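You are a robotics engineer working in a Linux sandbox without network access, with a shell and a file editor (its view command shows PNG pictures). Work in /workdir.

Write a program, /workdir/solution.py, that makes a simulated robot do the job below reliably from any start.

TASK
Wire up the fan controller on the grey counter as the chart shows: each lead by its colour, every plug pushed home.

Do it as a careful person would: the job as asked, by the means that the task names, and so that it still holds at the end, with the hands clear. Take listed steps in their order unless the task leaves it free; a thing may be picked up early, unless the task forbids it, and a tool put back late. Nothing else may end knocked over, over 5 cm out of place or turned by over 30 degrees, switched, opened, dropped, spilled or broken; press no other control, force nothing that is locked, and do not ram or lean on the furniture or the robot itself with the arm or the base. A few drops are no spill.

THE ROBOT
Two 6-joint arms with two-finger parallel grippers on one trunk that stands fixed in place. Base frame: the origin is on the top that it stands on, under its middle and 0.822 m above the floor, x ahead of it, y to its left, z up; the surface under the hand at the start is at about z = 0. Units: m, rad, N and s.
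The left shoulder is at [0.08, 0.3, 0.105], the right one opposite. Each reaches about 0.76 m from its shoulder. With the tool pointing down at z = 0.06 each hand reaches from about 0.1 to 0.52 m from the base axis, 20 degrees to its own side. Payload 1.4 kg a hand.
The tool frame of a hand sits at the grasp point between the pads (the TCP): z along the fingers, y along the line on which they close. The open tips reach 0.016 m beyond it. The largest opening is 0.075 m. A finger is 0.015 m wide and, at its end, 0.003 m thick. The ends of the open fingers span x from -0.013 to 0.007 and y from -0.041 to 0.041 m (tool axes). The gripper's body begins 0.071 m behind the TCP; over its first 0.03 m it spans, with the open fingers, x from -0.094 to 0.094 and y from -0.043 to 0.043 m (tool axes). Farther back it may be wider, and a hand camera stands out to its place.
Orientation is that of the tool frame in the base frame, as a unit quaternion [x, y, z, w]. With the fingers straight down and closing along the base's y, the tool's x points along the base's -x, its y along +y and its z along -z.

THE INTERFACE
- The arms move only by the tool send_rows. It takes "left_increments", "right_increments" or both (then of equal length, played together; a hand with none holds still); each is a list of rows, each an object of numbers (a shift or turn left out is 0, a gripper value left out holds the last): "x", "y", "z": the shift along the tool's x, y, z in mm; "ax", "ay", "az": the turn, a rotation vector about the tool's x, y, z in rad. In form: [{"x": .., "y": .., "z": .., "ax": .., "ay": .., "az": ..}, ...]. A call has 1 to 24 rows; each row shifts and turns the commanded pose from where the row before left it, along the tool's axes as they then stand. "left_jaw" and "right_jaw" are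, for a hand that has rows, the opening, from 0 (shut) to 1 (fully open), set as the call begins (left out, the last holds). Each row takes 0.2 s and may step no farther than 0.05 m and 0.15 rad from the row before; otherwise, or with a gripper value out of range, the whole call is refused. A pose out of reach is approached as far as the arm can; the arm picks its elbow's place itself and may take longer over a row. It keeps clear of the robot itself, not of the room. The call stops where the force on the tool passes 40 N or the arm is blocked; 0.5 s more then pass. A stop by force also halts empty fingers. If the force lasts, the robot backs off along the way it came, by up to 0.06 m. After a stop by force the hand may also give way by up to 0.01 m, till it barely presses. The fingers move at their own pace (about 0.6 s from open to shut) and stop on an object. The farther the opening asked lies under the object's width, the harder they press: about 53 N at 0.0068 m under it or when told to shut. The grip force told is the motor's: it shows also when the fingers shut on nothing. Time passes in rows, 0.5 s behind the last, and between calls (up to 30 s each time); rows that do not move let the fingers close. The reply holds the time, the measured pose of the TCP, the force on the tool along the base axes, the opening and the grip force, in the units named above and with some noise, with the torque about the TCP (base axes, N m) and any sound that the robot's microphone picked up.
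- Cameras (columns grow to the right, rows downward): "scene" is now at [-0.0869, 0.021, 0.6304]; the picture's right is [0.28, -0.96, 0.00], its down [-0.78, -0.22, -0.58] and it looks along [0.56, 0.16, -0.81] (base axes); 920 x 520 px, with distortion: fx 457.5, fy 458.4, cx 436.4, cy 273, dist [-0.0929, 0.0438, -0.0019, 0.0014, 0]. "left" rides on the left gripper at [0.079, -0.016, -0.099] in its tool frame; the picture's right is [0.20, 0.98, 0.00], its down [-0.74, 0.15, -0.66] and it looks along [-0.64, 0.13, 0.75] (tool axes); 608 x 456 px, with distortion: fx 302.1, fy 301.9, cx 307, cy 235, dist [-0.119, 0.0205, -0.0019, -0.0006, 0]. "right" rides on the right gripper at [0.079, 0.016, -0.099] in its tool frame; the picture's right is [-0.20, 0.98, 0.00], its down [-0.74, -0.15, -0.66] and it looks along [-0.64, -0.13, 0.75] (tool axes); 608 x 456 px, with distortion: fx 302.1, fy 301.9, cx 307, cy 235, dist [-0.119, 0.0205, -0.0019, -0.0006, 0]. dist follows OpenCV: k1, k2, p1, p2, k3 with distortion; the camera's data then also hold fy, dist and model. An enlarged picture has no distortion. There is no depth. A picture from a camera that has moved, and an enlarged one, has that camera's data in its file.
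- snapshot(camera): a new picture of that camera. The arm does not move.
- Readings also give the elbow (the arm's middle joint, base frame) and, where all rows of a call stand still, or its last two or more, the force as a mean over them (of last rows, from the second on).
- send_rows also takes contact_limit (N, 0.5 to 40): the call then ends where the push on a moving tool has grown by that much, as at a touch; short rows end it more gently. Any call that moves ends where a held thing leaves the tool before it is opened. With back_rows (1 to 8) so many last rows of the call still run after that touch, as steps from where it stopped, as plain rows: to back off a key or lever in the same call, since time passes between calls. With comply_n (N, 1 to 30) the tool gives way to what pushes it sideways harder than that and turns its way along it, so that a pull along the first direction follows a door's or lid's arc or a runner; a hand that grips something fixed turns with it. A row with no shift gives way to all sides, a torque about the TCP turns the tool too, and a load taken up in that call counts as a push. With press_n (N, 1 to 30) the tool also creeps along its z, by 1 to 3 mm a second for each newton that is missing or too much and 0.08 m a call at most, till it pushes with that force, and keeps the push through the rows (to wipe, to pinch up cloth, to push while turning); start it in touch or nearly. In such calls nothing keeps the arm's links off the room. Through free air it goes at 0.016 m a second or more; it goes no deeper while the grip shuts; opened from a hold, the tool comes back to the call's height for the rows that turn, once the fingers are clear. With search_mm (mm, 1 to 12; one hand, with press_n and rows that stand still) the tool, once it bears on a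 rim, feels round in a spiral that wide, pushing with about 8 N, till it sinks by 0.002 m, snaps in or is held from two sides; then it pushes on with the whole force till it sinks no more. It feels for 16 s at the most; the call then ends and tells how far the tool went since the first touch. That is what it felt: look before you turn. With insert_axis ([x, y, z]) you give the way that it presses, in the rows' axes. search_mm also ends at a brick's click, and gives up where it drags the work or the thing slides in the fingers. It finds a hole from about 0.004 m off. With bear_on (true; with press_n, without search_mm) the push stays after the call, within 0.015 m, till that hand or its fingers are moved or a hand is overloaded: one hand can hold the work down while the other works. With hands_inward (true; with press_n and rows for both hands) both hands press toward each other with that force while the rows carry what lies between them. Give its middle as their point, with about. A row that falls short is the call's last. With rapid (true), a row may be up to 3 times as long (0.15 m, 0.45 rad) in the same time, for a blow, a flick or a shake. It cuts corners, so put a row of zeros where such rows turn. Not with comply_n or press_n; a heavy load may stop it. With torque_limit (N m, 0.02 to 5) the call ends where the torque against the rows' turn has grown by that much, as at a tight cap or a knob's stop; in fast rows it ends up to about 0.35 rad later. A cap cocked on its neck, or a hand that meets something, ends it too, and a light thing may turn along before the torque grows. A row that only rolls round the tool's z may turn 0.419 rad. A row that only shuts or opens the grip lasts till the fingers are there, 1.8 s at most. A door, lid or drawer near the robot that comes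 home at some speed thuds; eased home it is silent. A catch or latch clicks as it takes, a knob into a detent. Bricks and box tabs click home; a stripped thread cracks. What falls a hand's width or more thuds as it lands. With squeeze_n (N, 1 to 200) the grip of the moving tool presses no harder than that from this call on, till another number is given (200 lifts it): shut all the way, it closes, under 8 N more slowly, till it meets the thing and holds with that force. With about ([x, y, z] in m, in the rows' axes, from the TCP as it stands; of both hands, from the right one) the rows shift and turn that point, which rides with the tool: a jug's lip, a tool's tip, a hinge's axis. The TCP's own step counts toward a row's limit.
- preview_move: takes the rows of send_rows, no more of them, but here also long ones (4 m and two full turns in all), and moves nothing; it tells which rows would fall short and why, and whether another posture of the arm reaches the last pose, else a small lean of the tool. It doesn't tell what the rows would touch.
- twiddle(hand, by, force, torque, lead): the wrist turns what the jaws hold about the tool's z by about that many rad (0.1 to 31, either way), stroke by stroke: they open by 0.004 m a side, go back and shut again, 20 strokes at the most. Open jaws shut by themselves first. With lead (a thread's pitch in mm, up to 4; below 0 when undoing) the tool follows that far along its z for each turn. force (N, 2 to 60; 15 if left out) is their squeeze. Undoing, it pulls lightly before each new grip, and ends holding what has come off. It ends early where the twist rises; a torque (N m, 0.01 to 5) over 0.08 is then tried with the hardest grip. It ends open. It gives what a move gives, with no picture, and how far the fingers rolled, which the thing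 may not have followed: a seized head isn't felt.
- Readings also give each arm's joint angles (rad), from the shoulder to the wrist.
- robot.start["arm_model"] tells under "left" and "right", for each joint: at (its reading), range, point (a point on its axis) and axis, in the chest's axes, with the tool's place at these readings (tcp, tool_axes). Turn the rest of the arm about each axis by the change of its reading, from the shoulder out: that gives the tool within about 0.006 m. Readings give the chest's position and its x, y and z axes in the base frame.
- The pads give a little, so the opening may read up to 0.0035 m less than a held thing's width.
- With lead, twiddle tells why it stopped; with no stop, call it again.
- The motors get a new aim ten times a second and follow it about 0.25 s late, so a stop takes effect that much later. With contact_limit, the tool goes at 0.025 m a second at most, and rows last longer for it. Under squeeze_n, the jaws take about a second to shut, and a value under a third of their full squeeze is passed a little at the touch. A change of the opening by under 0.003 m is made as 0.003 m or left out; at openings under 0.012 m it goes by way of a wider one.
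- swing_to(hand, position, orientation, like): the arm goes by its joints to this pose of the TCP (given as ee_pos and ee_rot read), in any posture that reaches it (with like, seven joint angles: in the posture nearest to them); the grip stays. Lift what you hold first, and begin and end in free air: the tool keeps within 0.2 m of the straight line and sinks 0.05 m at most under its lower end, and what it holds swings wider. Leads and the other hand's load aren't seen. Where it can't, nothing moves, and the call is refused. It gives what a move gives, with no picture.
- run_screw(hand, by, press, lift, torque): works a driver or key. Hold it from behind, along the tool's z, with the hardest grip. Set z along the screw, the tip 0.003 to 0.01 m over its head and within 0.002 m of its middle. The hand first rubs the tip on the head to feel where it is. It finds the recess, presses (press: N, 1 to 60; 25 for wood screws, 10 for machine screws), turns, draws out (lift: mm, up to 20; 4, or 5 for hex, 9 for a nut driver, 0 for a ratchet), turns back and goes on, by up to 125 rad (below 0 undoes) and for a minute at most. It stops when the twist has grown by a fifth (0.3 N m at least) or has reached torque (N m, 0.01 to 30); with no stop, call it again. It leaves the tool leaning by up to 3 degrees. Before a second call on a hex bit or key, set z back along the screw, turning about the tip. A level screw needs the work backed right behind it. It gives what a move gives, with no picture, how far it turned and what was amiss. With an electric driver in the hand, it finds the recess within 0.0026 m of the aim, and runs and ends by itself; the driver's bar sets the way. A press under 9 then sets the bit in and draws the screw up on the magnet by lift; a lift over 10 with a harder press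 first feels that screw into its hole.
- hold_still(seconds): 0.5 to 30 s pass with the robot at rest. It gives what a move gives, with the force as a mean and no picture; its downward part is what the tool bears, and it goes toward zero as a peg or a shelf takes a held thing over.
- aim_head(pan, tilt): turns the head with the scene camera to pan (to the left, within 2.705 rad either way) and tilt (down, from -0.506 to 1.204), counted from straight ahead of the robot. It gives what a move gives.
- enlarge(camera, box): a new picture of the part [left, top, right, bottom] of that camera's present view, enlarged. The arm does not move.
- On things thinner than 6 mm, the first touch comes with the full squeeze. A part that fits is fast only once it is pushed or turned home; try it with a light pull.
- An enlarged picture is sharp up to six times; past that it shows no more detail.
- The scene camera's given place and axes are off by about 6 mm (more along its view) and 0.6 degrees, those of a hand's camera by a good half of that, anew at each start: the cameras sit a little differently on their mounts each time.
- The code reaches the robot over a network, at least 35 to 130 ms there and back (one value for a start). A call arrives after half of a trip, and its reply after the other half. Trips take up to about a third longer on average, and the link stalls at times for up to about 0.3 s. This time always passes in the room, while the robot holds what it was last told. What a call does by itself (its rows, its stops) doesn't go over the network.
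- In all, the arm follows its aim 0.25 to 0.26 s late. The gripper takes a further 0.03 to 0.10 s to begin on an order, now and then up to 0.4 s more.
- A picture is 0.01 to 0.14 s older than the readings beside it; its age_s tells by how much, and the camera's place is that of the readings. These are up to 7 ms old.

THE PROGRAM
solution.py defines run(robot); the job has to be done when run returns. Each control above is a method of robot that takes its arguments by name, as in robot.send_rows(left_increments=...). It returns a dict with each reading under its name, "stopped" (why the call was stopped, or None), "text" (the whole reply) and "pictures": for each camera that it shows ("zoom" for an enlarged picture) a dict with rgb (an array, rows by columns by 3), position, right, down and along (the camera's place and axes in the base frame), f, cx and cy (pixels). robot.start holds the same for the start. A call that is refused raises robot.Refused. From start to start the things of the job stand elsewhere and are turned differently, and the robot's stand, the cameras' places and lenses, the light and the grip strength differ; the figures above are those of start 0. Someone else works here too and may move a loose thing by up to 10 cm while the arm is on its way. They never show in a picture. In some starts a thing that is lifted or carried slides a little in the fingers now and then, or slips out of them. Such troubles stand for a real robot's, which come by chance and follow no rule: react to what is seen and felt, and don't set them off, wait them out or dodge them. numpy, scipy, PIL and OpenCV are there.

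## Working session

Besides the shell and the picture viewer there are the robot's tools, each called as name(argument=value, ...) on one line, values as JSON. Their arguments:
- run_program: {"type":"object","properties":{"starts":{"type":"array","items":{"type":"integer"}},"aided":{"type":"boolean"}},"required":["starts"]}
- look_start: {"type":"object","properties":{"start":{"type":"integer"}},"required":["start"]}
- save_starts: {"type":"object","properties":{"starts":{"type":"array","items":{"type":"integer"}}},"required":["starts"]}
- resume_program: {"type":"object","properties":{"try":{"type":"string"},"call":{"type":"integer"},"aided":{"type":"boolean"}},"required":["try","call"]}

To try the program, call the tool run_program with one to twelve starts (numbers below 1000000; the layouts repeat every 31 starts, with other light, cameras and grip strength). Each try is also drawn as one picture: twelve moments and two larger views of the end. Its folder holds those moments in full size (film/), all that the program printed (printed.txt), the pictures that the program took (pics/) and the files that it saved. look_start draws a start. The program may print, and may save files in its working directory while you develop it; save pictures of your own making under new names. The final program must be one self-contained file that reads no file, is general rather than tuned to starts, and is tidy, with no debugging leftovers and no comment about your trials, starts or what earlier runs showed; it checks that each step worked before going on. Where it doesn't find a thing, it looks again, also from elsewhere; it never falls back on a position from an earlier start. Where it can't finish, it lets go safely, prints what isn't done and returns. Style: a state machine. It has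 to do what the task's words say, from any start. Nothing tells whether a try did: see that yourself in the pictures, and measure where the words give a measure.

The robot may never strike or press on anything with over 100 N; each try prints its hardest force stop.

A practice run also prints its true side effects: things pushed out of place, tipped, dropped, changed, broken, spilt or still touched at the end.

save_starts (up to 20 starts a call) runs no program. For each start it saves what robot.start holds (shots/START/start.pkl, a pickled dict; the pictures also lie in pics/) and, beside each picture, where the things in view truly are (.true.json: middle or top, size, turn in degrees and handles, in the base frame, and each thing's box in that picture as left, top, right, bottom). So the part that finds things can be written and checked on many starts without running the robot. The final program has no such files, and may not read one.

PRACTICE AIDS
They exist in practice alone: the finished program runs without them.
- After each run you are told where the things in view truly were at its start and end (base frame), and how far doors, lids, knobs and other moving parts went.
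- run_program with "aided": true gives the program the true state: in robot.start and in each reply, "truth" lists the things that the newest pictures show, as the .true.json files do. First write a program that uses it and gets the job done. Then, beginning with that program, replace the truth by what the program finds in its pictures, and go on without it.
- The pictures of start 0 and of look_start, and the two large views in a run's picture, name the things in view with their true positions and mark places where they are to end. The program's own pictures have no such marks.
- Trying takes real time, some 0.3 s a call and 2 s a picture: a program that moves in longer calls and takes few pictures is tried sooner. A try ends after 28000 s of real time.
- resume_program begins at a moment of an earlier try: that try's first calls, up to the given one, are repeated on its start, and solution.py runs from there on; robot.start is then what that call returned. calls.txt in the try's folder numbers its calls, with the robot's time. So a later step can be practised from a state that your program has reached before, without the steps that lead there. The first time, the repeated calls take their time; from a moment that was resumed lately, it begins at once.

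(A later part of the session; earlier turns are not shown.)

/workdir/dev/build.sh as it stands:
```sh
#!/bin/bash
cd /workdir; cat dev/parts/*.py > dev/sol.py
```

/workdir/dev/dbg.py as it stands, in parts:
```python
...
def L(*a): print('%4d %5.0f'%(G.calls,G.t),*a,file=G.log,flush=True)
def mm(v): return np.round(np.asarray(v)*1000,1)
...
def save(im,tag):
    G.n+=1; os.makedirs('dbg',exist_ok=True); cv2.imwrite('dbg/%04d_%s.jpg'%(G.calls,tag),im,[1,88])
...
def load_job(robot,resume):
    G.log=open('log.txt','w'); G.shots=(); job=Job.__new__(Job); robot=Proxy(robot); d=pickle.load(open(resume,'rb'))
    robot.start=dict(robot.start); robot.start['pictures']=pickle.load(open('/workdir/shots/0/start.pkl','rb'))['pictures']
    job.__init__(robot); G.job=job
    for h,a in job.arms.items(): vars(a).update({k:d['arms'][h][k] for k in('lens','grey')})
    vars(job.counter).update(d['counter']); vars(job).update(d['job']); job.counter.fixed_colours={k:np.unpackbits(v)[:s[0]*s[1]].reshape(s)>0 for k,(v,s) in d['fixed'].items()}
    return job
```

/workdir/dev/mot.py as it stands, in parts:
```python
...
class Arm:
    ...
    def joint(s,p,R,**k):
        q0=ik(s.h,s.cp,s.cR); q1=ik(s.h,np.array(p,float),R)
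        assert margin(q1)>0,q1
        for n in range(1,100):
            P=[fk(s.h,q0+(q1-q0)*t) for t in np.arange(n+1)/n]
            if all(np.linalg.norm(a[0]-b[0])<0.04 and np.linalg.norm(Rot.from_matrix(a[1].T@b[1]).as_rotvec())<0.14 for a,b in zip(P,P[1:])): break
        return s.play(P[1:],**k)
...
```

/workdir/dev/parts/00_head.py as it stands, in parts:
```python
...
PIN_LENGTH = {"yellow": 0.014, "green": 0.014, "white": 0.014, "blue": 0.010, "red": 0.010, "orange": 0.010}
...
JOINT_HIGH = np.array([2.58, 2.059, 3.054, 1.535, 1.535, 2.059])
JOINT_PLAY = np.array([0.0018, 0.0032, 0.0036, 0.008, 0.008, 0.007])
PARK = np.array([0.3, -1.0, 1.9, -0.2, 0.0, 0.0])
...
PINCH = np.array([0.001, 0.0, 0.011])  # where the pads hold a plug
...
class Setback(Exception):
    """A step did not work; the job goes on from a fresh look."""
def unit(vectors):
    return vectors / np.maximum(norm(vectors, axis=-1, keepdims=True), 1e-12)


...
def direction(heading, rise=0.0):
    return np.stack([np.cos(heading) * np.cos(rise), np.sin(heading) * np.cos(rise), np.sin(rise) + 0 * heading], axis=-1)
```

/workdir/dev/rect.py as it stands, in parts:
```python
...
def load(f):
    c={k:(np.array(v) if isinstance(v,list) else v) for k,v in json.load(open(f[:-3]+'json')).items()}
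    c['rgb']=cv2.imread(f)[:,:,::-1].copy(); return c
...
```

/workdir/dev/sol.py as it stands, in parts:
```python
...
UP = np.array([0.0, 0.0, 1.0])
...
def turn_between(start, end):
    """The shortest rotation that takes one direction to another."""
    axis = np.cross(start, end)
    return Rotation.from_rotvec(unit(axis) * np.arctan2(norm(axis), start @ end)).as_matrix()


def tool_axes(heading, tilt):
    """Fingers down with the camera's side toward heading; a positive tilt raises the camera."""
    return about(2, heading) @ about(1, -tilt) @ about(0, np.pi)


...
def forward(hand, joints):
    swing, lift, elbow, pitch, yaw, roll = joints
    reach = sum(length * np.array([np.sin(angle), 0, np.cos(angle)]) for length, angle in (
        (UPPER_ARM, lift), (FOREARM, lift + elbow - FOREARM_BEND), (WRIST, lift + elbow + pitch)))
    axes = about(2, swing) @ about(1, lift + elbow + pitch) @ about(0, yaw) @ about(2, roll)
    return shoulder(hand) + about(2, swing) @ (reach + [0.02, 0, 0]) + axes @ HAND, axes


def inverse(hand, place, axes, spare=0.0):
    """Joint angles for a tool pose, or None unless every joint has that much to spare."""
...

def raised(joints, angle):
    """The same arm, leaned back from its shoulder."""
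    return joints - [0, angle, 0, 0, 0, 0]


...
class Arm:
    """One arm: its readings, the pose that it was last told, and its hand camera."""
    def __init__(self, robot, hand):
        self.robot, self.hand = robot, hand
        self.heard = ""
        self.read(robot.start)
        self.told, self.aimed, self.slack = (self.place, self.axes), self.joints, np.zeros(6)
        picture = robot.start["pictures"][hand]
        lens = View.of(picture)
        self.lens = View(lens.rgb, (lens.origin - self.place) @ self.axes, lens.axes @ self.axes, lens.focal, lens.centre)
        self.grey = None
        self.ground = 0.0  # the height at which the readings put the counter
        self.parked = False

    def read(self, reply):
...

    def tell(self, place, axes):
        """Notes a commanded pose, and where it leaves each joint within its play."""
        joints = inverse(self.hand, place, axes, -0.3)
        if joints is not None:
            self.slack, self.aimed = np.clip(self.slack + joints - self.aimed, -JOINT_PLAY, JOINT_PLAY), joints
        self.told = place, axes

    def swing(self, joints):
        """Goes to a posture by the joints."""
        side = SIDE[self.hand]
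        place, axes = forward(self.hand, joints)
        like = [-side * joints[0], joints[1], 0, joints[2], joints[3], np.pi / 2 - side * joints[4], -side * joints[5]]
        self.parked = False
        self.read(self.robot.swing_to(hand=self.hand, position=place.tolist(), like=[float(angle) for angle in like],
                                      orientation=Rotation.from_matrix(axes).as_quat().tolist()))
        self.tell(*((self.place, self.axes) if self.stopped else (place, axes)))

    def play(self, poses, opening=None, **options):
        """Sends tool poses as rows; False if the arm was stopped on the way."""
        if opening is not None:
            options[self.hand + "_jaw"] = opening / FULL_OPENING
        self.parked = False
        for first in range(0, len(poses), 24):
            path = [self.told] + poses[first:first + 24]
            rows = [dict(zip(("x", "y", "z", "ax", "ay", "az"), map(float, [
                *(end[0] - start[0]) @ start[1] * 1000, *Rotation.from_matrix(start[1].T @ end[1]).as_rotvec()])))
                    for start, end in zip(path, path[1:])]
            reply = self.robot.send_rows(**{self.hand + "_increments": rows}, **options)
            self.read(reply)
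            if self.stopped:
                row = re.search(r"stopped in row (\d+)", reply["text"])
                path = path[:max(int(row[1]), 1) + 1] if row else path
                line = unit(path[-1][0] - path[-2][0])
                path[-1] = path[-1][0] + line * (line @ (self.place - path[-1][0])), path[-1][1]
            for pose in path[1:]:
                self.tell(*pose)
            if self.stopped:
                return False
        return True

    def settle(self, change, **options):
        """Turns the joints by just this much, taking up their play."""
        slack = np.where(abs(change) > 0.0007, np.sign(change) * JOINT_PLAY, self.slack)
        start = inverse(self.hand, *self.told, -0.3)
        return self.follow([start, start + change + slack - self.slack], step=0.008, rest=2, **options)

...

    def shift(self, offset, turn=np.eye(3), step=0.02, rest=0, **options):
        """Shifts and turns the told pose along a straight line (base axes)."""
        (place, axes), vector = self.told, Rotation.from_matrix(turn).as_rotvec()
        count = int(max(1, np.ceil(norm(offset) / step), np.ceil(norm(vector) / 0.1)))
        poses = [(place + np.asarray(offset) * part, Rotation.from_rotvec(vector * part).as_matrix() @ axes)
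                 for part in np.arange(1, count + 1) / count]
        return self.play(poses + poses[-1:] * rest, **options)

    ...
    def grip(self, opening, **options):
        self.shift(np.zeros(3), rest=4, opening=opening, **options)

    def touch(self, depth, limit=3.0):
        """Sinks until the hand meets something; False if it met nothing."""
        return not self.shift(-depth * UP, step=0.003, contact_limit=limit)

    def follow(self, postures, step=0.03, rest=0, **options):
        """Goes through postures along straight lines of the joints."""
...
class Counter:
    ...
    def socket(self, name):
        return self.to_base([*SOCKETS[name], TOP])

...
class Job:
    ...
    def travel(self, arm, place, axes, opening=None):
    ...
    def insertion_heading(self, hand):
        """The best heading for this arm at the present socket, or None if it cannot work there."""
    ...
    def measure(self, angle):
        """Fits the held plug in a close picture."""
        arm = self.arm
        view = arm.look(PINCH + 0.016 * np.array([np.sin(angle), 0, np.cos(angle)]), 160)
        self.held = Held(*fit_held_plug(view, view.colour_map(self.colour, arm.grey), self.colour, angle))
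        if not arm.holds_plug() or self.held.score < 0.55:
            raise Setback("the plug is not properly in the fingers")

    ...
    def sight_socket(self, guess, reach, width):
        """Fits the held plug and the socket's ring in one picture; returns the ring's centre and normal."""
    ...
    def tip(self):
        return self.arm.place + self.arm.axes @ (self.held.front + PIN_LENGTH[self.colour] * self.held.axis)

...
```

```bash
cd /workdir; cat > /tmp/a.py <<'EOF'
import numpy as np, pickle,glob,sys
np.set_printoptions(precision=0,suppress=True,linewidth=200)
for f in sorted(glob.glob('/workdir/runs/*/D.pkl'))[-2:]:
    D=np.array(pickle.load(open(f,'rb')))*1e3; print(f)
    for c,s,lag,m,l2 in D[:10].round().astype(int).tolist()+D[20:27].round().astype(int).tolist(): print('want',c[:3],'slack',s[:3],'lag',lag,'got',m,'lag',l2[:3])
EOF
python /tmp/a.py
```

```text
/workdir/runs/022_start0/D.pkl
want [0, -2, -2] slack [-2, -3, 4] lag [0, -1, 0, -11, -7, 6] got [-2, 2, -14, 0, 0, 0] lag [2, -5, 5]
want [-2, 1, -3] slack [-2, -3, -4] lag [2, -5, 5, -11, -7, 6] got [-2, 0, 1, -1, -2, 0] lag [2, 3, 0]
want [9, 8, -3] slack [-2, 3, -4] lag [2, 3, 0, -10, -5, 6] got [14, 3, 2, -6, 2, 0] lag [0, 7, -5]
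want [-7, -5, 5] slack [2, 3, -4] lag [0, 7, -5, -4, -7, 6] got [-8, -3, 11, 0, 0, 2] lag [-3, -1, -3]
want [-9, -7, 14] slack [-2, -3, 4] lag [-3, -1, -3, -4, -7, 4] got [-11, -9, 14, 0, 0, 0] lag [-1, 1, -3]
want [-5, 0, 2] slack [-2, -3, 4] lag [-1, 1, -3, -4, -7, 4] got [-3, 0, 0, 0, 0, 0] lag [-3, 1, -1]
want [7, -2, 2] slack [-2, -3, 4] lag [-3, 1, -1, -4, -7, 4] got [5, 0, 3, 0, -2, 0] lag [2, -1, -2]
want [2, 10, -12] slack [2, -3, 4] lag [2, -1, -2, -4, -5, 4] got [2, 12, -17, 0, 2, 0] lag [2, 3, -4]
want [4, 9, -4] slack [2, 3, -4] lag [2, 3, -4, -4, -7, 4] got [5, 4, 0, -1, -2, 0] lag [0, 8, -8]
want [-5, -5, 3] slack [2, 3, -4] lag [0, 8, -8, -3, -5, 4] got [-11, -2, 3, 0, 0, 0] lag [2, -1, -1]
want [-5, -10, 2] slack [2, -3, 4] lag [1, -4, 4, -12, 8, 5] got [-6, -10, 5, -2, 0, 0] lag [-2, -5, 1]
want [2, -2, 4] slack [-2, -3, 4] lag [-2, -5, 1, -10, 8, 5] got [3, -4, 5, 0, 2, 2] lag [0, -3, 0]
want [6, 8, -14] slack [2, -3, 4] lag [0, -3, 0, -10, 6, 3] got [5, 6, -16, -3, -2, 0] lag [1, 5, -4]
want [0, -17, 18] slack [2, 3, -4] lag [1, 5, -4, -7, 8, 3] got [0, -14, 21, 0, 2, 0] lag [2, -4, 0]
want [-3, -1, -10] slack [2, -3, 4] lag [2, -4, 0, -7, 6, 3] got [-5, -2, -17, 0, 0, 0] lag [0, -3, 0]
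want [-3, -13, 10] slack [-2, -3, -4] lag [0, -3, 0, -7, 6, 3] got [-2, -18, 24, -4, 0, 0] lag [-1, 2, -7]
want [9, 0, -1] slack [-2, -3, 4] lag [-1, 2, -7, -3, 6, 3] got [12, 2, -5, 0, 2, 0] lag [0, 0, -3]
/workdir/runs/022_start5/D.pkl
want [0, -2, -2] slack [-2, -3, 4] lag [2, -1, -5, -6, -5, 6] got [0, -4, -2, -2, 0, 0] lag [2, 1, -12]
want [-2, 1, -3] slack [-2, -3, -4] lag [2, 1, -12, -4, -5, 6] got [0, 0, 0, -3, 0, 0] lag [0, 9, -15]
want [9, 8, -3] slack [-2, 3, -4] lag [0, 9, -15, -1, -5, 6] got [9, 11, -10, 0, -2, 0] lag [3, 5, -9]
want [-7, -5, 5] slack [2, 3, -4] lag [3, 5, -9, -1, -3, 6] got [-11, -7, 7, 0, 0, 0] lag [3, 1, -3]
want [-9, -7, 14] slack [-2, -3, 4] lag [3, 1, -3, -1, -3, 6] got [-7, 0, 5, 0, 0, 0] lag [1, -6, 6]
want [-5, 0, 2] slack [-2, -3, 4] lag [1, -6, 6, -1, -3, 6] got [-10, -7, 10, 0, -1, 0] lag [6, 1, -2]
want [6, -2, 2] slack [-2, -3, 4] lag [6, 1, -2, -1, -2, 6] got [16, 0, 2, 0, 1, 0] lag [0, -1, -2]
want [2, 10, -12] slack [2, -3, 4] lag [0, -1, -2, -1, -3, 6] got [-2, 10, -14, 0, -1, 0] lag [4, 5, -7]
want [4, 9, -4] slack [2, 3, -4] lag [4, 5, -7, -1, -2, 6] got [2, 9, -2, 0, 0, 0] lag [5, 5, -9]
want [-5, -5, 3] slack [2, 3, -4] lag [5, 5, -9, -1, -2, 6] got [-4, -3, 0, 0, 0, 0] lag [0, -3, 1]
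want [-5, -10, 2] slack [2, -3, 4] lag [-1, 1, 1, -7, 3, 3] got [-7, -2, 0, 0, 0, 0] lag [-3, -8, 3]
want [1, -2, 4] slack [-2, -3, 4] lag [-3, -8, 3, -7, 3, 3] got [4, -5, 7, 0, 2, 0] lag [-2, -5, 0]
want [6, 8, -14] slack [2, -3, 4] lag [-2, -5, 0, -7, 1, 3] got [1, 7, -19, 0, -2, 0] lag [3, 2, -1]
want [0, -17, 18] slack [2, 3, -4] lag [3, 2, -1, -7, 3, 3] got [0, -19, 26, -2, 0, 0] lag [4, -2, -2]
want [-3, -1, -10] slack [2, -3, 4] lag [4, -2, -2, -5, 3, 3] got [-5, -2, -16, 2, 2, 0] lag [2, -1, -3]
want [-3, -13, 10] slack [-2, -3, -4] lag [2, -1, -3, -7, 1, 3] got [-1, -16, 23, -4, 0, 0] lag [0, 2, -9]
want [9, 0, -1] slack [-2, -3, 4] lag [0, 2, -9, -3, 1, 3] got [13, 2, -10, 0, -2, 0] lag [0, 0, 0]
```

```bash
cd /workdir; cat > solution.py <<'EOF'
import sys; sys.path.insert(0,'/workdir/dev')
import numpy as np, pickle
from sol import *
np.set_printoptions(precision=2,suppress=True,linewidth=200)
def run(robot):
    rng=np.random.default_rng(0); D=[]; hand='left'; a=Arm(robot,hand)
    a.swing(inverse(hand,np.array([0.4,0.15,0.16]),tool_axes(2.7,-0.5))); a.shift(-0.02*UP,rest=2)
    for mode in ('wrist','plain','slow'):
        E=[]
        for i in range(14):
            p0=a.place
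            if mode=='wrist':
                c=np.zeros(6); c[3:5]=rng.normal(size=2)*0.008; q,s,lag=a.joints,a.slack,a.aimed-a.joints
                d=forward(hand,q+c)[0]-forward(hand,q)[0]; a.settle(c); D.append((c,s,lag,a.joints-q,a.aimed-a.joints))
            else:
                d=rng.normal(size=3)*0.002
                if mode=='plain': a.shift(d,rest=2)
                else: a.shift(d,step=0.0004,rest=2)
            E.append(a.place-p0-d)
        print(mode,'rms',np.sqrt((np.array(E)**2).mean(0))*1e3,np.abs(E).max(0)*1e3)
    for c,s,lag,m,l2 in (np.array(D)*1e3).round().astype(int).tolist()[:9]: print('want',c[3:5],'slack',s[3:5],'lag',lag[3:5],'got',m,'lag',l2[3:5])
EOF
```

```text
(no output)
```

run_program(starts=[5])

```text
start 5: the program ran to its end; ended at 75 s after 44 calls; force stops 0; side effects: none; picture: runs/023_start5/film.png
truly, at the start (base frame, m): yellow lead middle [0.479, 0.461, 0.002]; yellow plug middle [0.384, 0.367, 0.006], turned 144.0 degrees; yellow plug middle [0.42, 0.341, 0.006], turned -36.0 degrees; green lead middle [0.178, -0.184, 0.002]; green plug middle [0.222, -0.058, 0.006], turned 150.0 degrees; green plug middle [0.261, -0.079, 0.006], turned -31.0 degrees; white lead middle [0.453, -0.2, 0.002]; white plug middle [0.412, -0.076, 0.006], turned -166.0 degrees; white plug middle [0.454, -0.065, 0.006], turned 15.0 degrees; blue lead middle [0.233, 0.431, 0.002]; blue plug middle [0.262, 0.303, 0.006], turned -158.0 degrees; blue plug middle [0.302, 0.32, 0.006], turned -158.0 degrees; red lead middle [0.193, 0.287, 0.002]; red plug middle [0.211, 0.157, 0.006], turned -163.0 degrees; red plug middle [0.253, 0.17, 0.006], turned 162.0 degrees; orange lead middle [0.294, -0.098, 0.004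]
truly, at the end (base frame, m): yellow lead middle [0.479, 0.461, 0.002]; yellow plug middle [0.384, 0.367, 0.006], turned 144.0 degrees; yellow plug middle [0.42, 0.341, 0.006], turned -36.0 degrees; green lead middle [0.178, -0.184, 0.002]; green plug middle [0.222, -0.058, 0.006], turned 150.0 degrees; green plug middle [0.261, -0.079, 0.006], turned -31.0 degrees; white lead middle [0.453, -0.2, 0.002]; white plug middle [0.412, -0.076, 0.006], turned -166.0 degrees; white plug middle [0.454, -0.065, 0.006], turned 15.0 degrees; blue lead middle [0.233, 0.431, 0.002]; blue plug middle [0.262, 0.303, 0.006], turned -158.0 degrees; blue plug middle [0.302, 0.32, 0.006], turned -158.0 degrees; red lead middle [0.193, 0.287, 0.002]; red plug middle [0.211, 0.157, 0.006], turned -163.0 degrees; red plug middle [0.253, 0.17, 0.006], turned 162.0 degrees; orange lead middle [0.294, -0.098, 0.004]
wrist rms [0.59 0.79 0.59] [0.95 1.85 1.45]
plain rms [1.2  0.61 1.29] [2.92 1.33 3.51]
slow rms [0.86 0.78 1.02] [2.45 1.72 2.14]
want [1, -1] slack [-8, 5] lag [-10, -4] got [0, 0, 4, 0, -11, 1] lag [7, -7]
want [5, 1] slack [8, -8] lag [7, -7] got [2, -2, 0, 2, 5, 0] lag [11, 5]
want [-4, 3] slack [8, 8] lag [11, 5] got [-4, 2, 0, 0, -1, 0] lag [-10, 9]
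want [10, 8] slack [-8, 8] lag [-10, 9] got [0, 0, -4, 10, 10, 0] lag [7, 6]
want [-6, -10] slack [8, 8] lag [7, 6] got [-1, 0, 2, -7, -12, 0] lag [-8, -8]
want [-5, 0] slack [-8, -8] lag [-8, -8] got [1, -3, 2, -7, -2, 0] lag [-6, -6]
want [-19, -2] slack [-8, -8] lag [-6, -6] got [0, 1, -5, -8, -5, 0] lag [-16, -3]
want [-10, -6] slack [-8, -8] lag [-16, -3] got [0, 0, 3, -18, -4, 0] lag [-8, -4]
want [-4, -3] slack [-8, -8] lag [-8, -4] got [-1, 0, -5, -3, -3, 0] lag [-10, -4]
```

```bash
cd /workdir
python - <<'EOF'
p='dev/parts/30_arm.py'; s=open(p).read()
s=s.replace("self.told, self.aimed, self.slack = (self.place, self.axes), self.joints, np.zeros(6)","self.told = self.place, self.axes")
s=s.replace(s[s.index("    def tell("):s.index("    def swing(")],"")
s=s.replace("self.tell(*((self.place, self.axes) if self.stopped else (place, axes)))","self.told = (self.place, self.axes) if self.stopped else (place, axes)")
s=s.replace(s[s.index("            if self.stopped:\n                row"):s.index("    def shift(")],'''            self.told = path[-1]
            if self.stopped:
                named = re.search(r"stopped in row (\\d+)", reply["text"])
                row = max(int(named[1]), 1) if named else len(rows)
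                (start, _), (end, axes) = path[row - 1:row + 1]
                line = unit(end - start)
                self.told = end + line * (line @ (self.place - end)), axes
                return False
        return True

    def press(self, poses, point, force, **options):
        """Leads the tool through poses while a point of it (tool frame) bears on something with this force."""
        postures = [inverse(self.hand, *self.told, -0.5)]
        place, axes = forward(self.hand, self.joints)
        for goal, goal_axes in poses:
            joints = inverse(self.hand, place + goal - self.place, goal_axes @ self.axes.T @ axes, -0.1)
            if joints is None or postures[0] is None:
                raise Setback("the place is out of reach")
            postures.append(joints + force @ jacobian(self.hand, joints, point) / JOINT_STIFFNESS)
        return self.follow(postures, step=0.005, rest=2, **options)

''')
open(p,'w').write(s)
p='dev/parts/00_head.py'; s=open(p).read()
s=s.replace('JOINT_PLAY = np.array([0.0018, 0.0032, 0.0036, 0.008, 0.008, 0.007])','JOINT_STIFFNESS = np.array([80.0, 80.0, 80.0, 10.0, 10.0, 10.0])')
open(p,'w').write(s)
p='dev/parts/10_kin.py'; s=open(p).read()
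s=s.replace('def raised(','''def jacobian(hand, joints, point):
    """How a point of the tool moves with each joint."""
    places = np.array([place + axes @ point for place, axes in (
        forward(hand, joints + 1e-5 * step) for step in np.eye(7, 6))])
    return (places[:6] - places[6]).T / 1e-5


def raised(''')
open(p,'w').write(s)
EOF
sh dev/build.sh
cat > solution.py <<'EOF'
import sys; sys.path.insert(0,'/workdir/dev')
import dbg
from dbg import *
import sol
def run(robot):
    j=dbg.load_job(robot,'/workdir/runs/017_start0/st/18.pkl'); j.colour='blue'; j.socket='controller FAN'; j.other_end='blower FAN'
    a=j.arm=j.arms['left']; a.swing(raised(a.joints,0.15)); j.measure(1.0)
    ring=j.counter.socket(j.socket); h=j.insertion_heading('left'); axes=tool_axes(h,-np.radians(30))
    T=lambda: j.held.front+PIN_LENGTH[j.colour]*j.held.axis
    def lag(): L('lag',mm(inverse('left',*a.told,-.5)-a.joints),'JtF',mm(-a.force@jacobian('left',a.joints,0*UP)/JOINT_STIFFNESS))
    j.travel(a,ring+0.035*UP-axes@T(),axes); a.shift(-0.015*UP,rest=2)
    for reach,width,height in ((0.022,300,0.007),(0.006,170,0.004)):
        ring,up=j.sight_socket(ring,reach,width)
        a.shift(ring+height*up-j.tip(),step=0.002,rest=2)
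    ring,up=j.sight_socket(ring,0.004,170)
    a.shift(ring-0.002*up-j.tip(),step=0.001,rest=2)
    a.press([(a.place,a.axes)],T(),-3*up); lag()
    ring,up=j.sight_socket(ring,0.004,170)
    a.grip(0,squeeze_n=3)
    for final in (20,20):
        pinch=a.place+a.axes@PINCH; tip=j.tip(); arm=pinch-tip
        swing=Rotation.from_matrix(turn_between(unit(arm),up)).as_rotvec()
        roll=Rotation.from_matrix(turn_between(a.axes@[np.sin(np.radians(final)),0,np.cos(np.radians(final))],-up)).as_rotvec()
        poses=[]
        for s in np.linspace(0,1,7):
            R=Rotation.from_rotvec(roll*s).as_matrix()@a.axes
            poses.append((tip+Rotation.from_rotvec(swing*s).apply(arm)-R@PINCH,R))
        a.press(poses,T(),-2.5*up+0.8*sol.direction(h)); lag()
        j.held.angle=np.radians(final+5)
        ring,up=j.sight_socket(ring,0.004,170)
    a.press([(a.place,a.axes)],T(),-3*up); lag()
    a.grip(0,squeeze_n=200)
    ring,up=j.sight_socket(ring,0.004,170)
    for F in (6,10,14,18,22):
        a.press([(a.place-0.002*up,a.axes)],T(),-F*up); lag()
        ring,up=j.sight_socket(ring,0.004,170)
    a.press([(a.place,a.axes)],T(),0*up); lag()
    ring,up=j.sight_socket(ring,0.004,170)
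EOF
```

```text
(no output)
```

resume_program(try="017_start0", call=36)

```text
start 0: the program ran to its end; ended at 71 s after 32 calls; force stops 4, the hardest at 49 N; side effects: blue lead b is still touched; picture: runs/024_start0/film.png
truly, at the start (base frame, m): yellow lead middle [0.345, 0.491, 0.002]; yellow plug middle [0.366, 0.359, 0.006], turned -162.0 degrees; yellow plug middle [0.408, 0.373, 0.006], turned 18.0 degrees; green lead middle [0.235, -0.189, 0.002]; green plug middle [0.204, -0.059, 0.006], turned -176.0 degrees; green plug middle [0.248, -0.056, 0.006], turned 4.0 degrees; white lead middle [0.417, -0.247, 0.002]; white plug middle [0.403, -0.115, 0.006], turned 176.0 degrees; white plug middle [0.447, -0.118, 0.006], turned -4.0 degrees; blue lead middle [0.207, 0.465, 0.002]; blue plug middle [0.186, 0.335, 0.006], turned -180.0 degrees; blue plug middle [0.23, 0.336, 0.006], turned -180.0 degrees; red lead middle [0.262, 0.169, 0.002]; red plug middle [0.234, 0.041, 0.006], turned 178.0 degrees; red plug middle [0.278, 0.039, 0.006], turned 143.0 degrees; orange lead middle [0.355, -0.226, 0.002]
truly, at the end (base frame, m): yellow lead middle [0.345, 0.491, 0.002]; yellow plug middle [0.366, 0.359, 0.006], turned -162.0 degrees; yellow plug middle [0.408, 0.373, 0.006], turned 18.0 degrees; green lead middle [0.235, -0.189, 0.002]; green plug middle [0.204, -0.059, 0.006], turned -176.0 degrees; green plug middle [0.248, -0.056, 0.006], turned 4.0 degrees; white lead middle [0.417, -0.247, 0.002]; white plug middle [0.403, -0.115, 0.006], turned 176.0 degrees; white plug middle [0.447, -0.118, 0.006], turned -4.0 degrees; blue lead middle [0.364, 0.195, 0.038]; blue plug middle [0.202, 0.314, 0.006],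 turned -117.0 degrees; blue plug middle [0.354, 0.067, 0.051], turned 96.0 degrees; red lead middle [0.262, 0.169, 0.002]; red plug middle [0.234, 0.041, 0.006], turned 178.0 degrees; red plug middle [0.278, 0.039, 0.006], turned 143.0 degrees; orange lead middle [0.355, -0.226, 0.002]
```

```bash
cd /workdir; cat $(ls -d runs/* | tail -1)/log.txt | cut -c1-190 | tail -n +11
```

```text
   9    44   held 1.02 [18.  -2.7  0. ] [58.1 -0.7 -8.9]
   9    44   ring 0.82 at [333.   74.3  42.4] -guess [ 0.3 -0.  -0. ] -tip [ 0.6 -0.7 -3.3] n [1.2 3.7] plug [ 22.5 -15.9]
  10    47      . send_ l 8  p [338.3  70.3  77.7] F [0.3 0.2 0.6] w 10.7 
  11    48      . send_ l 5  p [337.4  70.8  75.7] F [0.5 0.8 9.8] w 10.7 
  11    48 lag [-0.8  8.4  7.6 22.1  5.9 -3.2] JtF [-4.2 41.6 39.1 74.2 17.1 -4.1]
  12    48   held 1.06 [18.  -2.9  0.1] [59.3 -0.5 -9.2]
  12    48   ring 0.82 at [332.2  74.6  41.4] -guess [-0.8  0.3 -1. ] -tip [ 0.5 -0.3  1.5] n [1.5 3.7] plug [ 23.2 -17. ]
  13    50      . send_ l 5 {'squeeze_n': 3, 'left_jaw': 0.0} p [338.7  70.4  75.1] F [1.1 0.7 4.7] w 11.5 
  14    53      . send_ l 10  p [339.4  74.1  75.9] F [ 0.9 -0.1  2. ] w 11.6 
  14    53 lag [ 1.9  5.9  3.5 76.  12.2  5.7] JtF [-2.2  8.8 10.3 29.1  6.2 -1.5]
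  15    53   held 1.03 [17.2 -2.4 -0.1] [ 55.3  -0.3 -13.1]
  15    53   ring 0.81 at [331.4  77.3  41.7] -guess [-0.8  2.7  0.4] -tip [ 0.6 -0.5  0.6] n [1.8 3.4] plug [ 26.3 -16. ]
  16    56      . send_ l 10  p [337.   76.3  76.3] F [ 2.6 -1.9  3.2] w 11.6 
  16    56 lag [-0.5  3.1  3.4 80.2  2.6  3. ] JtF [-0.7 14.6 23.6 93.2 -0.9  0.6]
  17    56   held 1.03 [16.1 -2.6 -0.2] [ 49.1  -0.2 -17. ]
  17    56   ring 0.82 at [331.2  77.7  42.5] -guess [-0.1  0.4  0.7] -tip [ 0.5 -0.4  1.2] n [1.9 3.1] plug [ 22.5 -12.9]
  18    58      . send_ l 5  p [339.6  73.9  73.4] F [ 1.1 -0.8  3.5] w 11.4 
  18    58 lag [ 1.2  5.3  2.9 37.1  2.   1. ] JtF [-0.3 15.4 18.1 51.1 -2.4  0.8]
  19    59      . send_ l 5 {'squeeze_n': 200, 'left_jaw': 0.0} p [339.8  74.2  73.3] F [ 2.2 -0.4  5.7] w 10.3 
  20    59   held 0.97 [14.4 -2.2 -0.1] [ 55.9  -0.2 -20.4]
  20    59   ring 0.82 at [333.3  76.4  41.9] -guess [ 2.  -1.3 -0.6] -tip [ 1.2 -0.8  0.8] n [1.3 3.8] plug [ 26.7 -16.1]
  21    61      . send_ l 5  p [338.9  74.5  69.3] F [-2.   1.5 23.9] w 10.3 
  21    61 lag [-2.1 19.5 18.3 23.2  0.1 -0.4] JtF [  0.4  99.9  79.6  64.8 -25.5   6.8]
  22    61   held 0.98 [14.5 -3.1  0. ] [ 57.2  -0.3 -20.5]
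  22    61   ring 0.82 at [332.1  76.9  38.2] -guess [-1.2  0.5 -3.7] -tip [ 0.9 -0.7  1.3] n [1.9 3.3] plug [ 27.8 -17. ]
  23    63      . send_ l 6  p [344.   69.7  57.3] F [ 1.5 -1.9 20. ] w 10.2 
  23    63 lag [  0.7  21.9  15.7 101.8   2.5  -0.5] JtF [  2.4  87.8  83.8 169.6 -28.3   8.1]
  24    63   held 0.95 [13.1  1.5 -0. ] [94.2 -0.2 27.3]
  24    63   ring 0.80 at [330.2  78.4  39. ] -guess [-1.9  1.5  0.8] -tip [ 1.7 -1.7 -1.5] n [2.1 3.2] plug [ 43.7 -31.7]
  25    65      . send_ l 7  p [346.2  66.9  58.8] F [-2.2  1.8 15.7] w 10.0 ['stops so far: 1, the hardest at 44 N', 'stopped in row 5 (left hand): the force on the tool passed its limit at
  25    65 lag [  5.3  34.3 -82.3 229.1   3.3   9.8] JtF [ -0.   66.9  48.9  31.1 -15.    4. ]
  26    65   held 1.00 [12.7  1.5 -0. ] [95.6  0.1 26.8]
  26    65   ring 0.80 at [332.3  75.7  40.8] -guess [ 2.1 -2.7  1.8] -tip [ 1.1 -1.4 -1.4] n [1.6 3.3] plug [ 43.5 -31.9]
  27    67      . send_ l 13  p [346.6  66.6  58.9] F [-3.5  2.9 15.7] w 10.0 ['stops so far: 2, the hardest at 49 N', 'stopped in row 6 (left hand): the force on the tool passed its limit a
  27    67 lag [   8.1   63.9 -143.   289.9    7.3   12.6] JtF [ -0.2  65.8  42.8  -3.8 -13.7   3.4]
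  28    67   held 1.00 [12.6  1.7 -0. ] [95.4  0.  26.9]
  28    67   ring 0.80 at [332.7  75.4  40.8] -guess [ 0.4 -0.3 -0. ] -tip [ 0.9 -1.2 -1.4] n [1.5 3.6] plug [ 43.2 -31.7]
  29    69      . send_ l 16  p [346.7  66.4  58.9] F [-4.4  3.  16.7] w 10.0 ['stops so far: 3, the hardest at 49 N', 'stopped in row 5 (left hand): the force on the tool passed its limit a
  29    69 lag [  10.3   93.1 -193.4  341.1    9.7   13.1] JtF [  2.1  69.9  44.2 -10.7 -22.    5.6]
  30    69   held 1.01 [12.6  1.6 -0. ] [95.8  0.  26.7]
  30    69   ring 0.81 at [332.7  75.4  40.8] -guess [-0.1  0.   0. ] -tip [ 0.6 -1.  -1.2] n [1.5 3.7] plug [ 43.1 -31.7]
  31    71      . send_ l 9  p [346.8  66.9  59.5] F [-4.4  3.8 13.9] w 10.0 ['stops so far: 4, the hardest at 49 N', 'stopped in row 6 (left hand): the force on the tool passed its limit at
  31    71 lag [   3.4   87.5 -130.7  155.5   12.     2.9] JtF [ -0.8  57.4  34.1 -12.7  -6.9   1.6]
  32    71   held 0.99 [12.8  2.  -0. ] [97.9  0.1 26.5]
  32    71   ring 0.80 at [333.5  75.7  41.3] -guess [0.8 0.3 0.5] -tip [ 0.6 -0.9 -1.1] n [1.3 3.6] plug [ 42.4 -31.3]
```

```bash
cd /workdir; cat > solution.py <<'EOF'
import sys; sys.path.insert(0,'/workdir/dev')
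import numpy as np, pickle
from sol import *
np.set_printoptions(precision=2,suppress=True,linewidth=200)
def run(robot):
    hand='left'; a=Arm(robot,hand); a.grip(0.01); X=[];Y=[]
    rd=a.read
    def read(r): rd(r); a.tq=np.array(r['left_wrist_torque'])
    a.read=read
    for h,t in ((2.2,-0.45),(3.4,-0.45)):
        a.swing(inverse(hand,np.array([0.16,0.07,0.13]),tool_axes(h,t))); a.shift(-0.09*UP); a.touch(0.05)
        for d in [-0.002*UP]*5+[0.005*direction(h)]*4+[-0.005*direction(h)]*4+[0.005*direction(h+1.57)]*3+[-0.005*direction(h+1.57)]*6+[0.005*direction(h+1.57)]*3+[0.002*UP]*5:
            a.shift(d,rest=2); q=a.joints; J=jacobian(hand,q,0*UP); R=forward(hand,q)[1]
            W=np.array([Rotation.from_matrix(forward(hand,q+1e-5*e)[1]@R.T).as_rotvec()/1e-5 for e in np.eye(6)]).T
            X.append(inverse(hand,*a.told,-.5)-q); Y.append(-(a.force@J+a.tq@W))
        a.shift(0.1*UP)
    X=np.array(X);Y=np.array(Y); np.save('xy.npy',[X,Y])
    for i in range(6):
        p=np.polyfit(X[:,i],Y[:,i],1); print(i,p,'range',X[:,i].min()*1e3,X[:,i].max()*1e3,'res',np.std(np.polyval(p,X[:,i])-Y[:,i]))
EOF
```

```text
(no output)
```

run_program(starts=[0])

```text
start 0: the program ran to its end; ended at 84 s after 69 calls; force stops 0; side effects: none; picture: runs/025_start0/film.png
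truly, at the start (base frame, m): yellow lead middle [0.345, 0.491, 0.002]; yellow plug middle [0.366, 0.359, 0.006], turned -162.0 degrees; yellow plug middle [0.408, 0.373, 0.006], turned 18.0 degrees; green lead middle [0.235, -0.189, 0.002]; green plug middle [0.204, -0.059, 0.006], turned -176.0 degrees; green plug middle [0.248, -0.056, 0.006], turned 4.0 degrees; white lead middle [0.417, -0.247, 0.002]; white plug middle [0.403, -0.115, 0.006], turned 176.0 degrees; white plug middle [0.447, -0.118, 0.006], turned -4.0 degrees; blue lead middle [0.207, 0.465, 0.002]; blue plug middle [0.186, 0.335, 0.006], turned -180.0 degrees; blue plug middle [0.23, 0.336, 0.006], turned -180.0 degrees; red lead middle [0.262, 0.169, 0.002]; red plug middle [0.234, 0.041, 0.006], turned 178.0 degrees; red plug middle [0.278, 0.039, 0.006], turned 143.0 degrees; orange lead middle [0.355, -0.226, 0.002]
truly, at the end (base frame, m): yellow lead middle [0.345, 0.491, 0.002]; yellow plug middle [0.366, 0.359, 0.006], turned -162.0 degrees; yellow plug middle [0.408, 0.373, 0.006], turned 18.0 degrees; green lead middle [0.235, -0.189, 0.002]; green plug middle [0.204, -0.059, 0.006], turned -176.0 degrees; green plug middle [0.248, -0.056, 0.006], turned 4.0 degrees; white lead middle [0.417, -0.247, 0.002]; white plug middle [0.403, -0.115, 0.006], turned 176.0 degrees; white plug middle [0.447, -0.118, 0.006], turned -4.0 degrees; blue lead middle [0.207, 0.465, 0.002]; blue plug middle [0.186, 0.335, 0.006], turned -180.0 degrees; blue plug middle [0.23, 0.336, 0.006], turned -180.0 degrees; red lead middle [0.262, 0.169, 0.002]; red plug middle [0.234, 0.041, 0.006], turned 178.0 degrees; red plug middle [0.278, 0.039, 0.006], turned 143.0 degrees; orange lead middle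 [0.355, -0.226, 0.002]
0 [-25.36   0.64] range -76.53006764835246 8.695803577607464 res 0.43959562474688413
1 [194.99   2.09] range 1.7843041403374755 27.789527662348497 res 0.9336834692728165
2 [151.96   3.54] range -3.8767905964669502 17.12433175628192 res 1.1464230770281476
3 [ 8.93 -0.18] range -66.86525763151496 35.28937158891077 res 0.3046257770212526
4 [12.64 -0.23] range -98.68032179134212 47.39714356097161 res 0.2188818220569012
5 [1.42 0.02] range -96.3757501634288 34.930967772064335 res 0.08723681491991027
```

```bash
cd /workdir; python -c "
import numpy as np
np.set_printoptions(precision=2,suppress=True,linewidth=200)
X,Y=np.load('runs/025_start0/xy.npy')
for x,y in list(zip(X,Y))[::2]: print((x*1e3).round().astype(int),y)
"; grep -n -i "stop" runs/025_start0/calls.txt | head
```

```text
[  3   6   8 -25  -2   5] [ 0.29  2.57  2.83  0.22 -0.21  0.03]
[  4  11  12 -38  -2   5] [ 0.42  4.14  3.78 -0.37 -0.24 -0.  ]
[  4  18  15 -53   0   5] [ 0.86  6.9   6.53 -0.37 -0.57  0.12]
[ 3 13 13 -6  4 -4] [ 0.14  5.08  5.26  0.17 -0.05 -0.02]
[ 4  6 16 35 15 -9] [-0.06  3.89  4.75  0.81  0.19 -0.09]
[ 5 13 12 -4 12  1] [ 0.74  5.08  4.87 -0.17 -0.36  0.01]
[  8  21  15 -50   7   9] [ 0.95  6.64  6.03 -0.56 -0.6   0.11]
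[  0  19  16 -59  25 -24] [ 0.14  6.66  6.07 -0.59  0.21 -0.17]
[  6  17  16 -61  42 -16] [ 0.61  6.44  5.87 -0.57 -0.06 -0.1 ]
[  8  16  15 -55   7   7] [ 0.95  6.62  6.34 -0.33 -0.56  0.1 ]
[  9  14  16 -49 -33  26] [ 1.    6.52  6.33 -0.28 -0.87  0.21]
[  4  19  16 -42 -44  15] [ 0.78  6.27  5.93 -0.35 -0.75  0.16]
[  4  21  15 -48  -5 -11] [ 0.28  6.78  5.76 -0.96 -0.12 -0.09]
[  3  14   5 -30  -5 -12] [ 0.31  4.17  3.53 -0.63 -0.19 -0.04]
[  1  10   4 -20  -5 -11] [ 0.51  2.47  2.41 -0.04 -0.34  0.04]
[  1   2   7 -18 -12   3] [ 0.13  1.65  1.4  -0.23  0.14 -0.06]
[  1  11  14 -32 -10   3] [ 1.11  4.68  4.69  0.06 -0.17  0.02]
[  1  16  15 -42 -10   3] [ 1.22  5.42  4.84 -0.5  -0.19 -0.06]
[-36  19   9 -23  -5 -40] [ 1.07  5.51  5.05 -0.38 -0.05 -0.02]
[-77  26   2  -3  -4 -84] [ 1.39  5.43  5.2  -0.15 -0.22 -0.03]
[-69  22   8 -15 -45 -81] [ 2.28  5.8   4.76 -0.88 -1.06 -0.14]
[-66  24  12 -21 -91 -81] [ 2.78  6.67  6.1  -0.46 -1.51 -0.09]
[-69  27   8 -51 -92 -94] [ 2.47  7.08  5.73 -1.13 -1.31 -0.2 ]
[-67  23  11 -54 -92 -96] [ 2.7   7.12  5.85 -1.08 -1.43 -0.21]
[-68  23  14 -21 -92 -95] [ 3.09  7.44  7.   -0.28 -1.66 -0.11]
[-70  25  10  17 -96 -94] [ 3.03  6.77  6.94  0.02 -1.71 -0.02]
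[-72  28   7  20 -99 -94] [ 2.9   6.57  6.57 -0.26 -1.65 -0.01]
[-69  26   8 -16 -96 -95] [ 2.47  7.43  6.63 -0.66 -1.3  -0.13]
[-69  22   5  -1 -96 -95] [ 1.88  5.25  4.39 -0.68 -1.11 -0.11]
[-71  18   1  10 -96 -95] [ 2.11  4.21  3.72 -0.34 -1.24 -0.08]
```

```bash
cd /workdir
sed -i 's/JOINT_STIFFNESS = .*/JOINT_STIFFNESS = np.array([300.0, 380.0, 400.0, 13.0, 11.0, 9.0])/' dev/parts/00_head.py; sh dev/build.sh
cat > solution.py <<'EOF'
import sys; sys.path.insert(0,'/workdir/dev')
import dbg
from dbg import *
import sol
def run(robot):
    j=dbg.load_job(robot,'/workdir/runs/017_start0/st/18.pkl'); j.colour='blue'; j.socket='controller FAN'; j.other_end='blower FAN'
    a=j.arm=j.arms['left']; a.swing(raised(a.joints,0.15)); j.measure(1.0)
    ring=j.counter.socket(j.socket); h=j.insertion_heading('left'); axes=tool_axes(h,-np.radians(25))
    T=lambda: j.held.front+PIN_LENGTH[j.colour]*j.held.axis
    def lag(): L('lag',mm(inverse('left',*a.told,-.5)-a.joints),'JtF',mm(-a.force@jacobian('left',a.joints,0*UP)/JOINT_STIFFNESS))
    j.travel(a,ring+0.035*UP-axes@T(),axes); a.shift(-0.015*UP,rest=2)
    for reach,width,height in ((0.022,300,0.007),(0.006,170,0.004)):
        ring,up=j.sight_socket(ring,reach,width)
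        a.shift(ring+height*up-j.tip(),step=0.002,rest=2)
    ring,up=j.sight_socket(ring,0.004,170)
    a.shift(ring-0.002*up-j.tip(),step=0.001,rest=2)
    a.press([(a.place,a.axes)],T(),2.5*a.axes@j.held.axis); lag()
    ring,up=j.sight_socket(ring,0.004,170)
    a.grip(0,squeeze_n=2)
    for k in range(4):
        pinch=a.place+a.axes@PINCH; tip=j.tip(); arm=pinch-tip
        swing=Rotation.from_matrix(turn_between(unit(arm),up)).as_rotvec()
        if norm(swing)<0.04: break
        a0=a.place; R0=a.axes
        for s in np.linspace(0,1,6):
            r=Rotation.from_rotvec(swing*s).apply(arm); ax=-unit(r); perp=unit(np.cross(swing,r))
            a.press([(tip+r-R0@PINCH,R0)],T(),1.5*ax+1.3*perp); lag()
        j.held.angle=np.radians(30)
        ring,up=j.sight_socket(ring,0.004,170)
EOF
```

```text
(no output)
```

resume_program(try="017_start0", call=36)

```text
start 0: the program ran to its end; ended at 79 s after 41 calls; force stops 0; side effects: blue lead b is still touched; blue lead is still touched; picture: runs/026_start0/film.png
truly, at the start (base frame, m): yellow lead middle [0.345, 0.491, 0.002]; yellow plug middle [0.366, 0.359, 0.006], turned -162.0 degrees; yellow plug middle [0.408, 0.373, 0.006], turned 18.0 degrees; green lead middle [0.235, -0.189, 0.002]; green plug middle [0.204, -0.059, 0.006], turned -176.0 degrees; green plug middle [0.248, -0.056, 0.006], turned 4.0 degrees; white lead middle [0.417, -0.247, 0.002]; white plug middle [0.403, -0.115, 0.006], turned 176.0 degrees; white plug middle [0.447, -0.118, 0.006], turned -4.0 degrees; blue lead middle [0.207, 0.465, 0.002]; blue plug middle [0.186, 0.335, 0.006], turned -180.0 degrees; blue plug middle [0.23, 0.336, 0.006], turned -180.0 degrees; red lead middle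 [0.262, 0.169, 0.002]; red plug middle [0.234, 0.041, 0.006], turned 178.0 degrees; red plug middle [0.278, 0.039, 0.006], turned 143.0 degrees; orange lead middle [0.355, -0.226, 0.002]
truly, at the end (base frame, m): yellow lead middle [0.345, 0.491, 0.002]; yellow plug middle [0.366, 0.359, 0.006], turned -162.0 degrees; yellow plug middle [0.408, 0.373, 0.006], turned 18.0 degrees; green lead middle [0.235, -0.189, 0.002]; green plug middle [0.204, -0.059, 0.006], turned -176.0 degrees; green plug middle [0.248, -0.056, 0.006], turned 4.0 degrees; white lead middle [0.417, -0.247, 0.002]; white plug middle [0.403, -0.115, 0.006], turned 176.0 degrees; white plug middle [0.447, -0.118, 0.006], turned -4.0 degrees; blue lead middle [0.361, 0.198, 0.051]; blue plug middle [0.208, 0.312, 0.006], turned -122.0 degrees; blue plug middle [0.34, 0.077, 0.063], turned 120.0 degrees; red lead middle [0.262, 0.169, 0.002]; red plug middle [0.234, 0.041, 0.006], turned 178.0 degrees; red plug middle [0.278, 0.039, 0.006], turned 143.0 degrees; orange lead middle [0.355, -0.226, 0.002]
```

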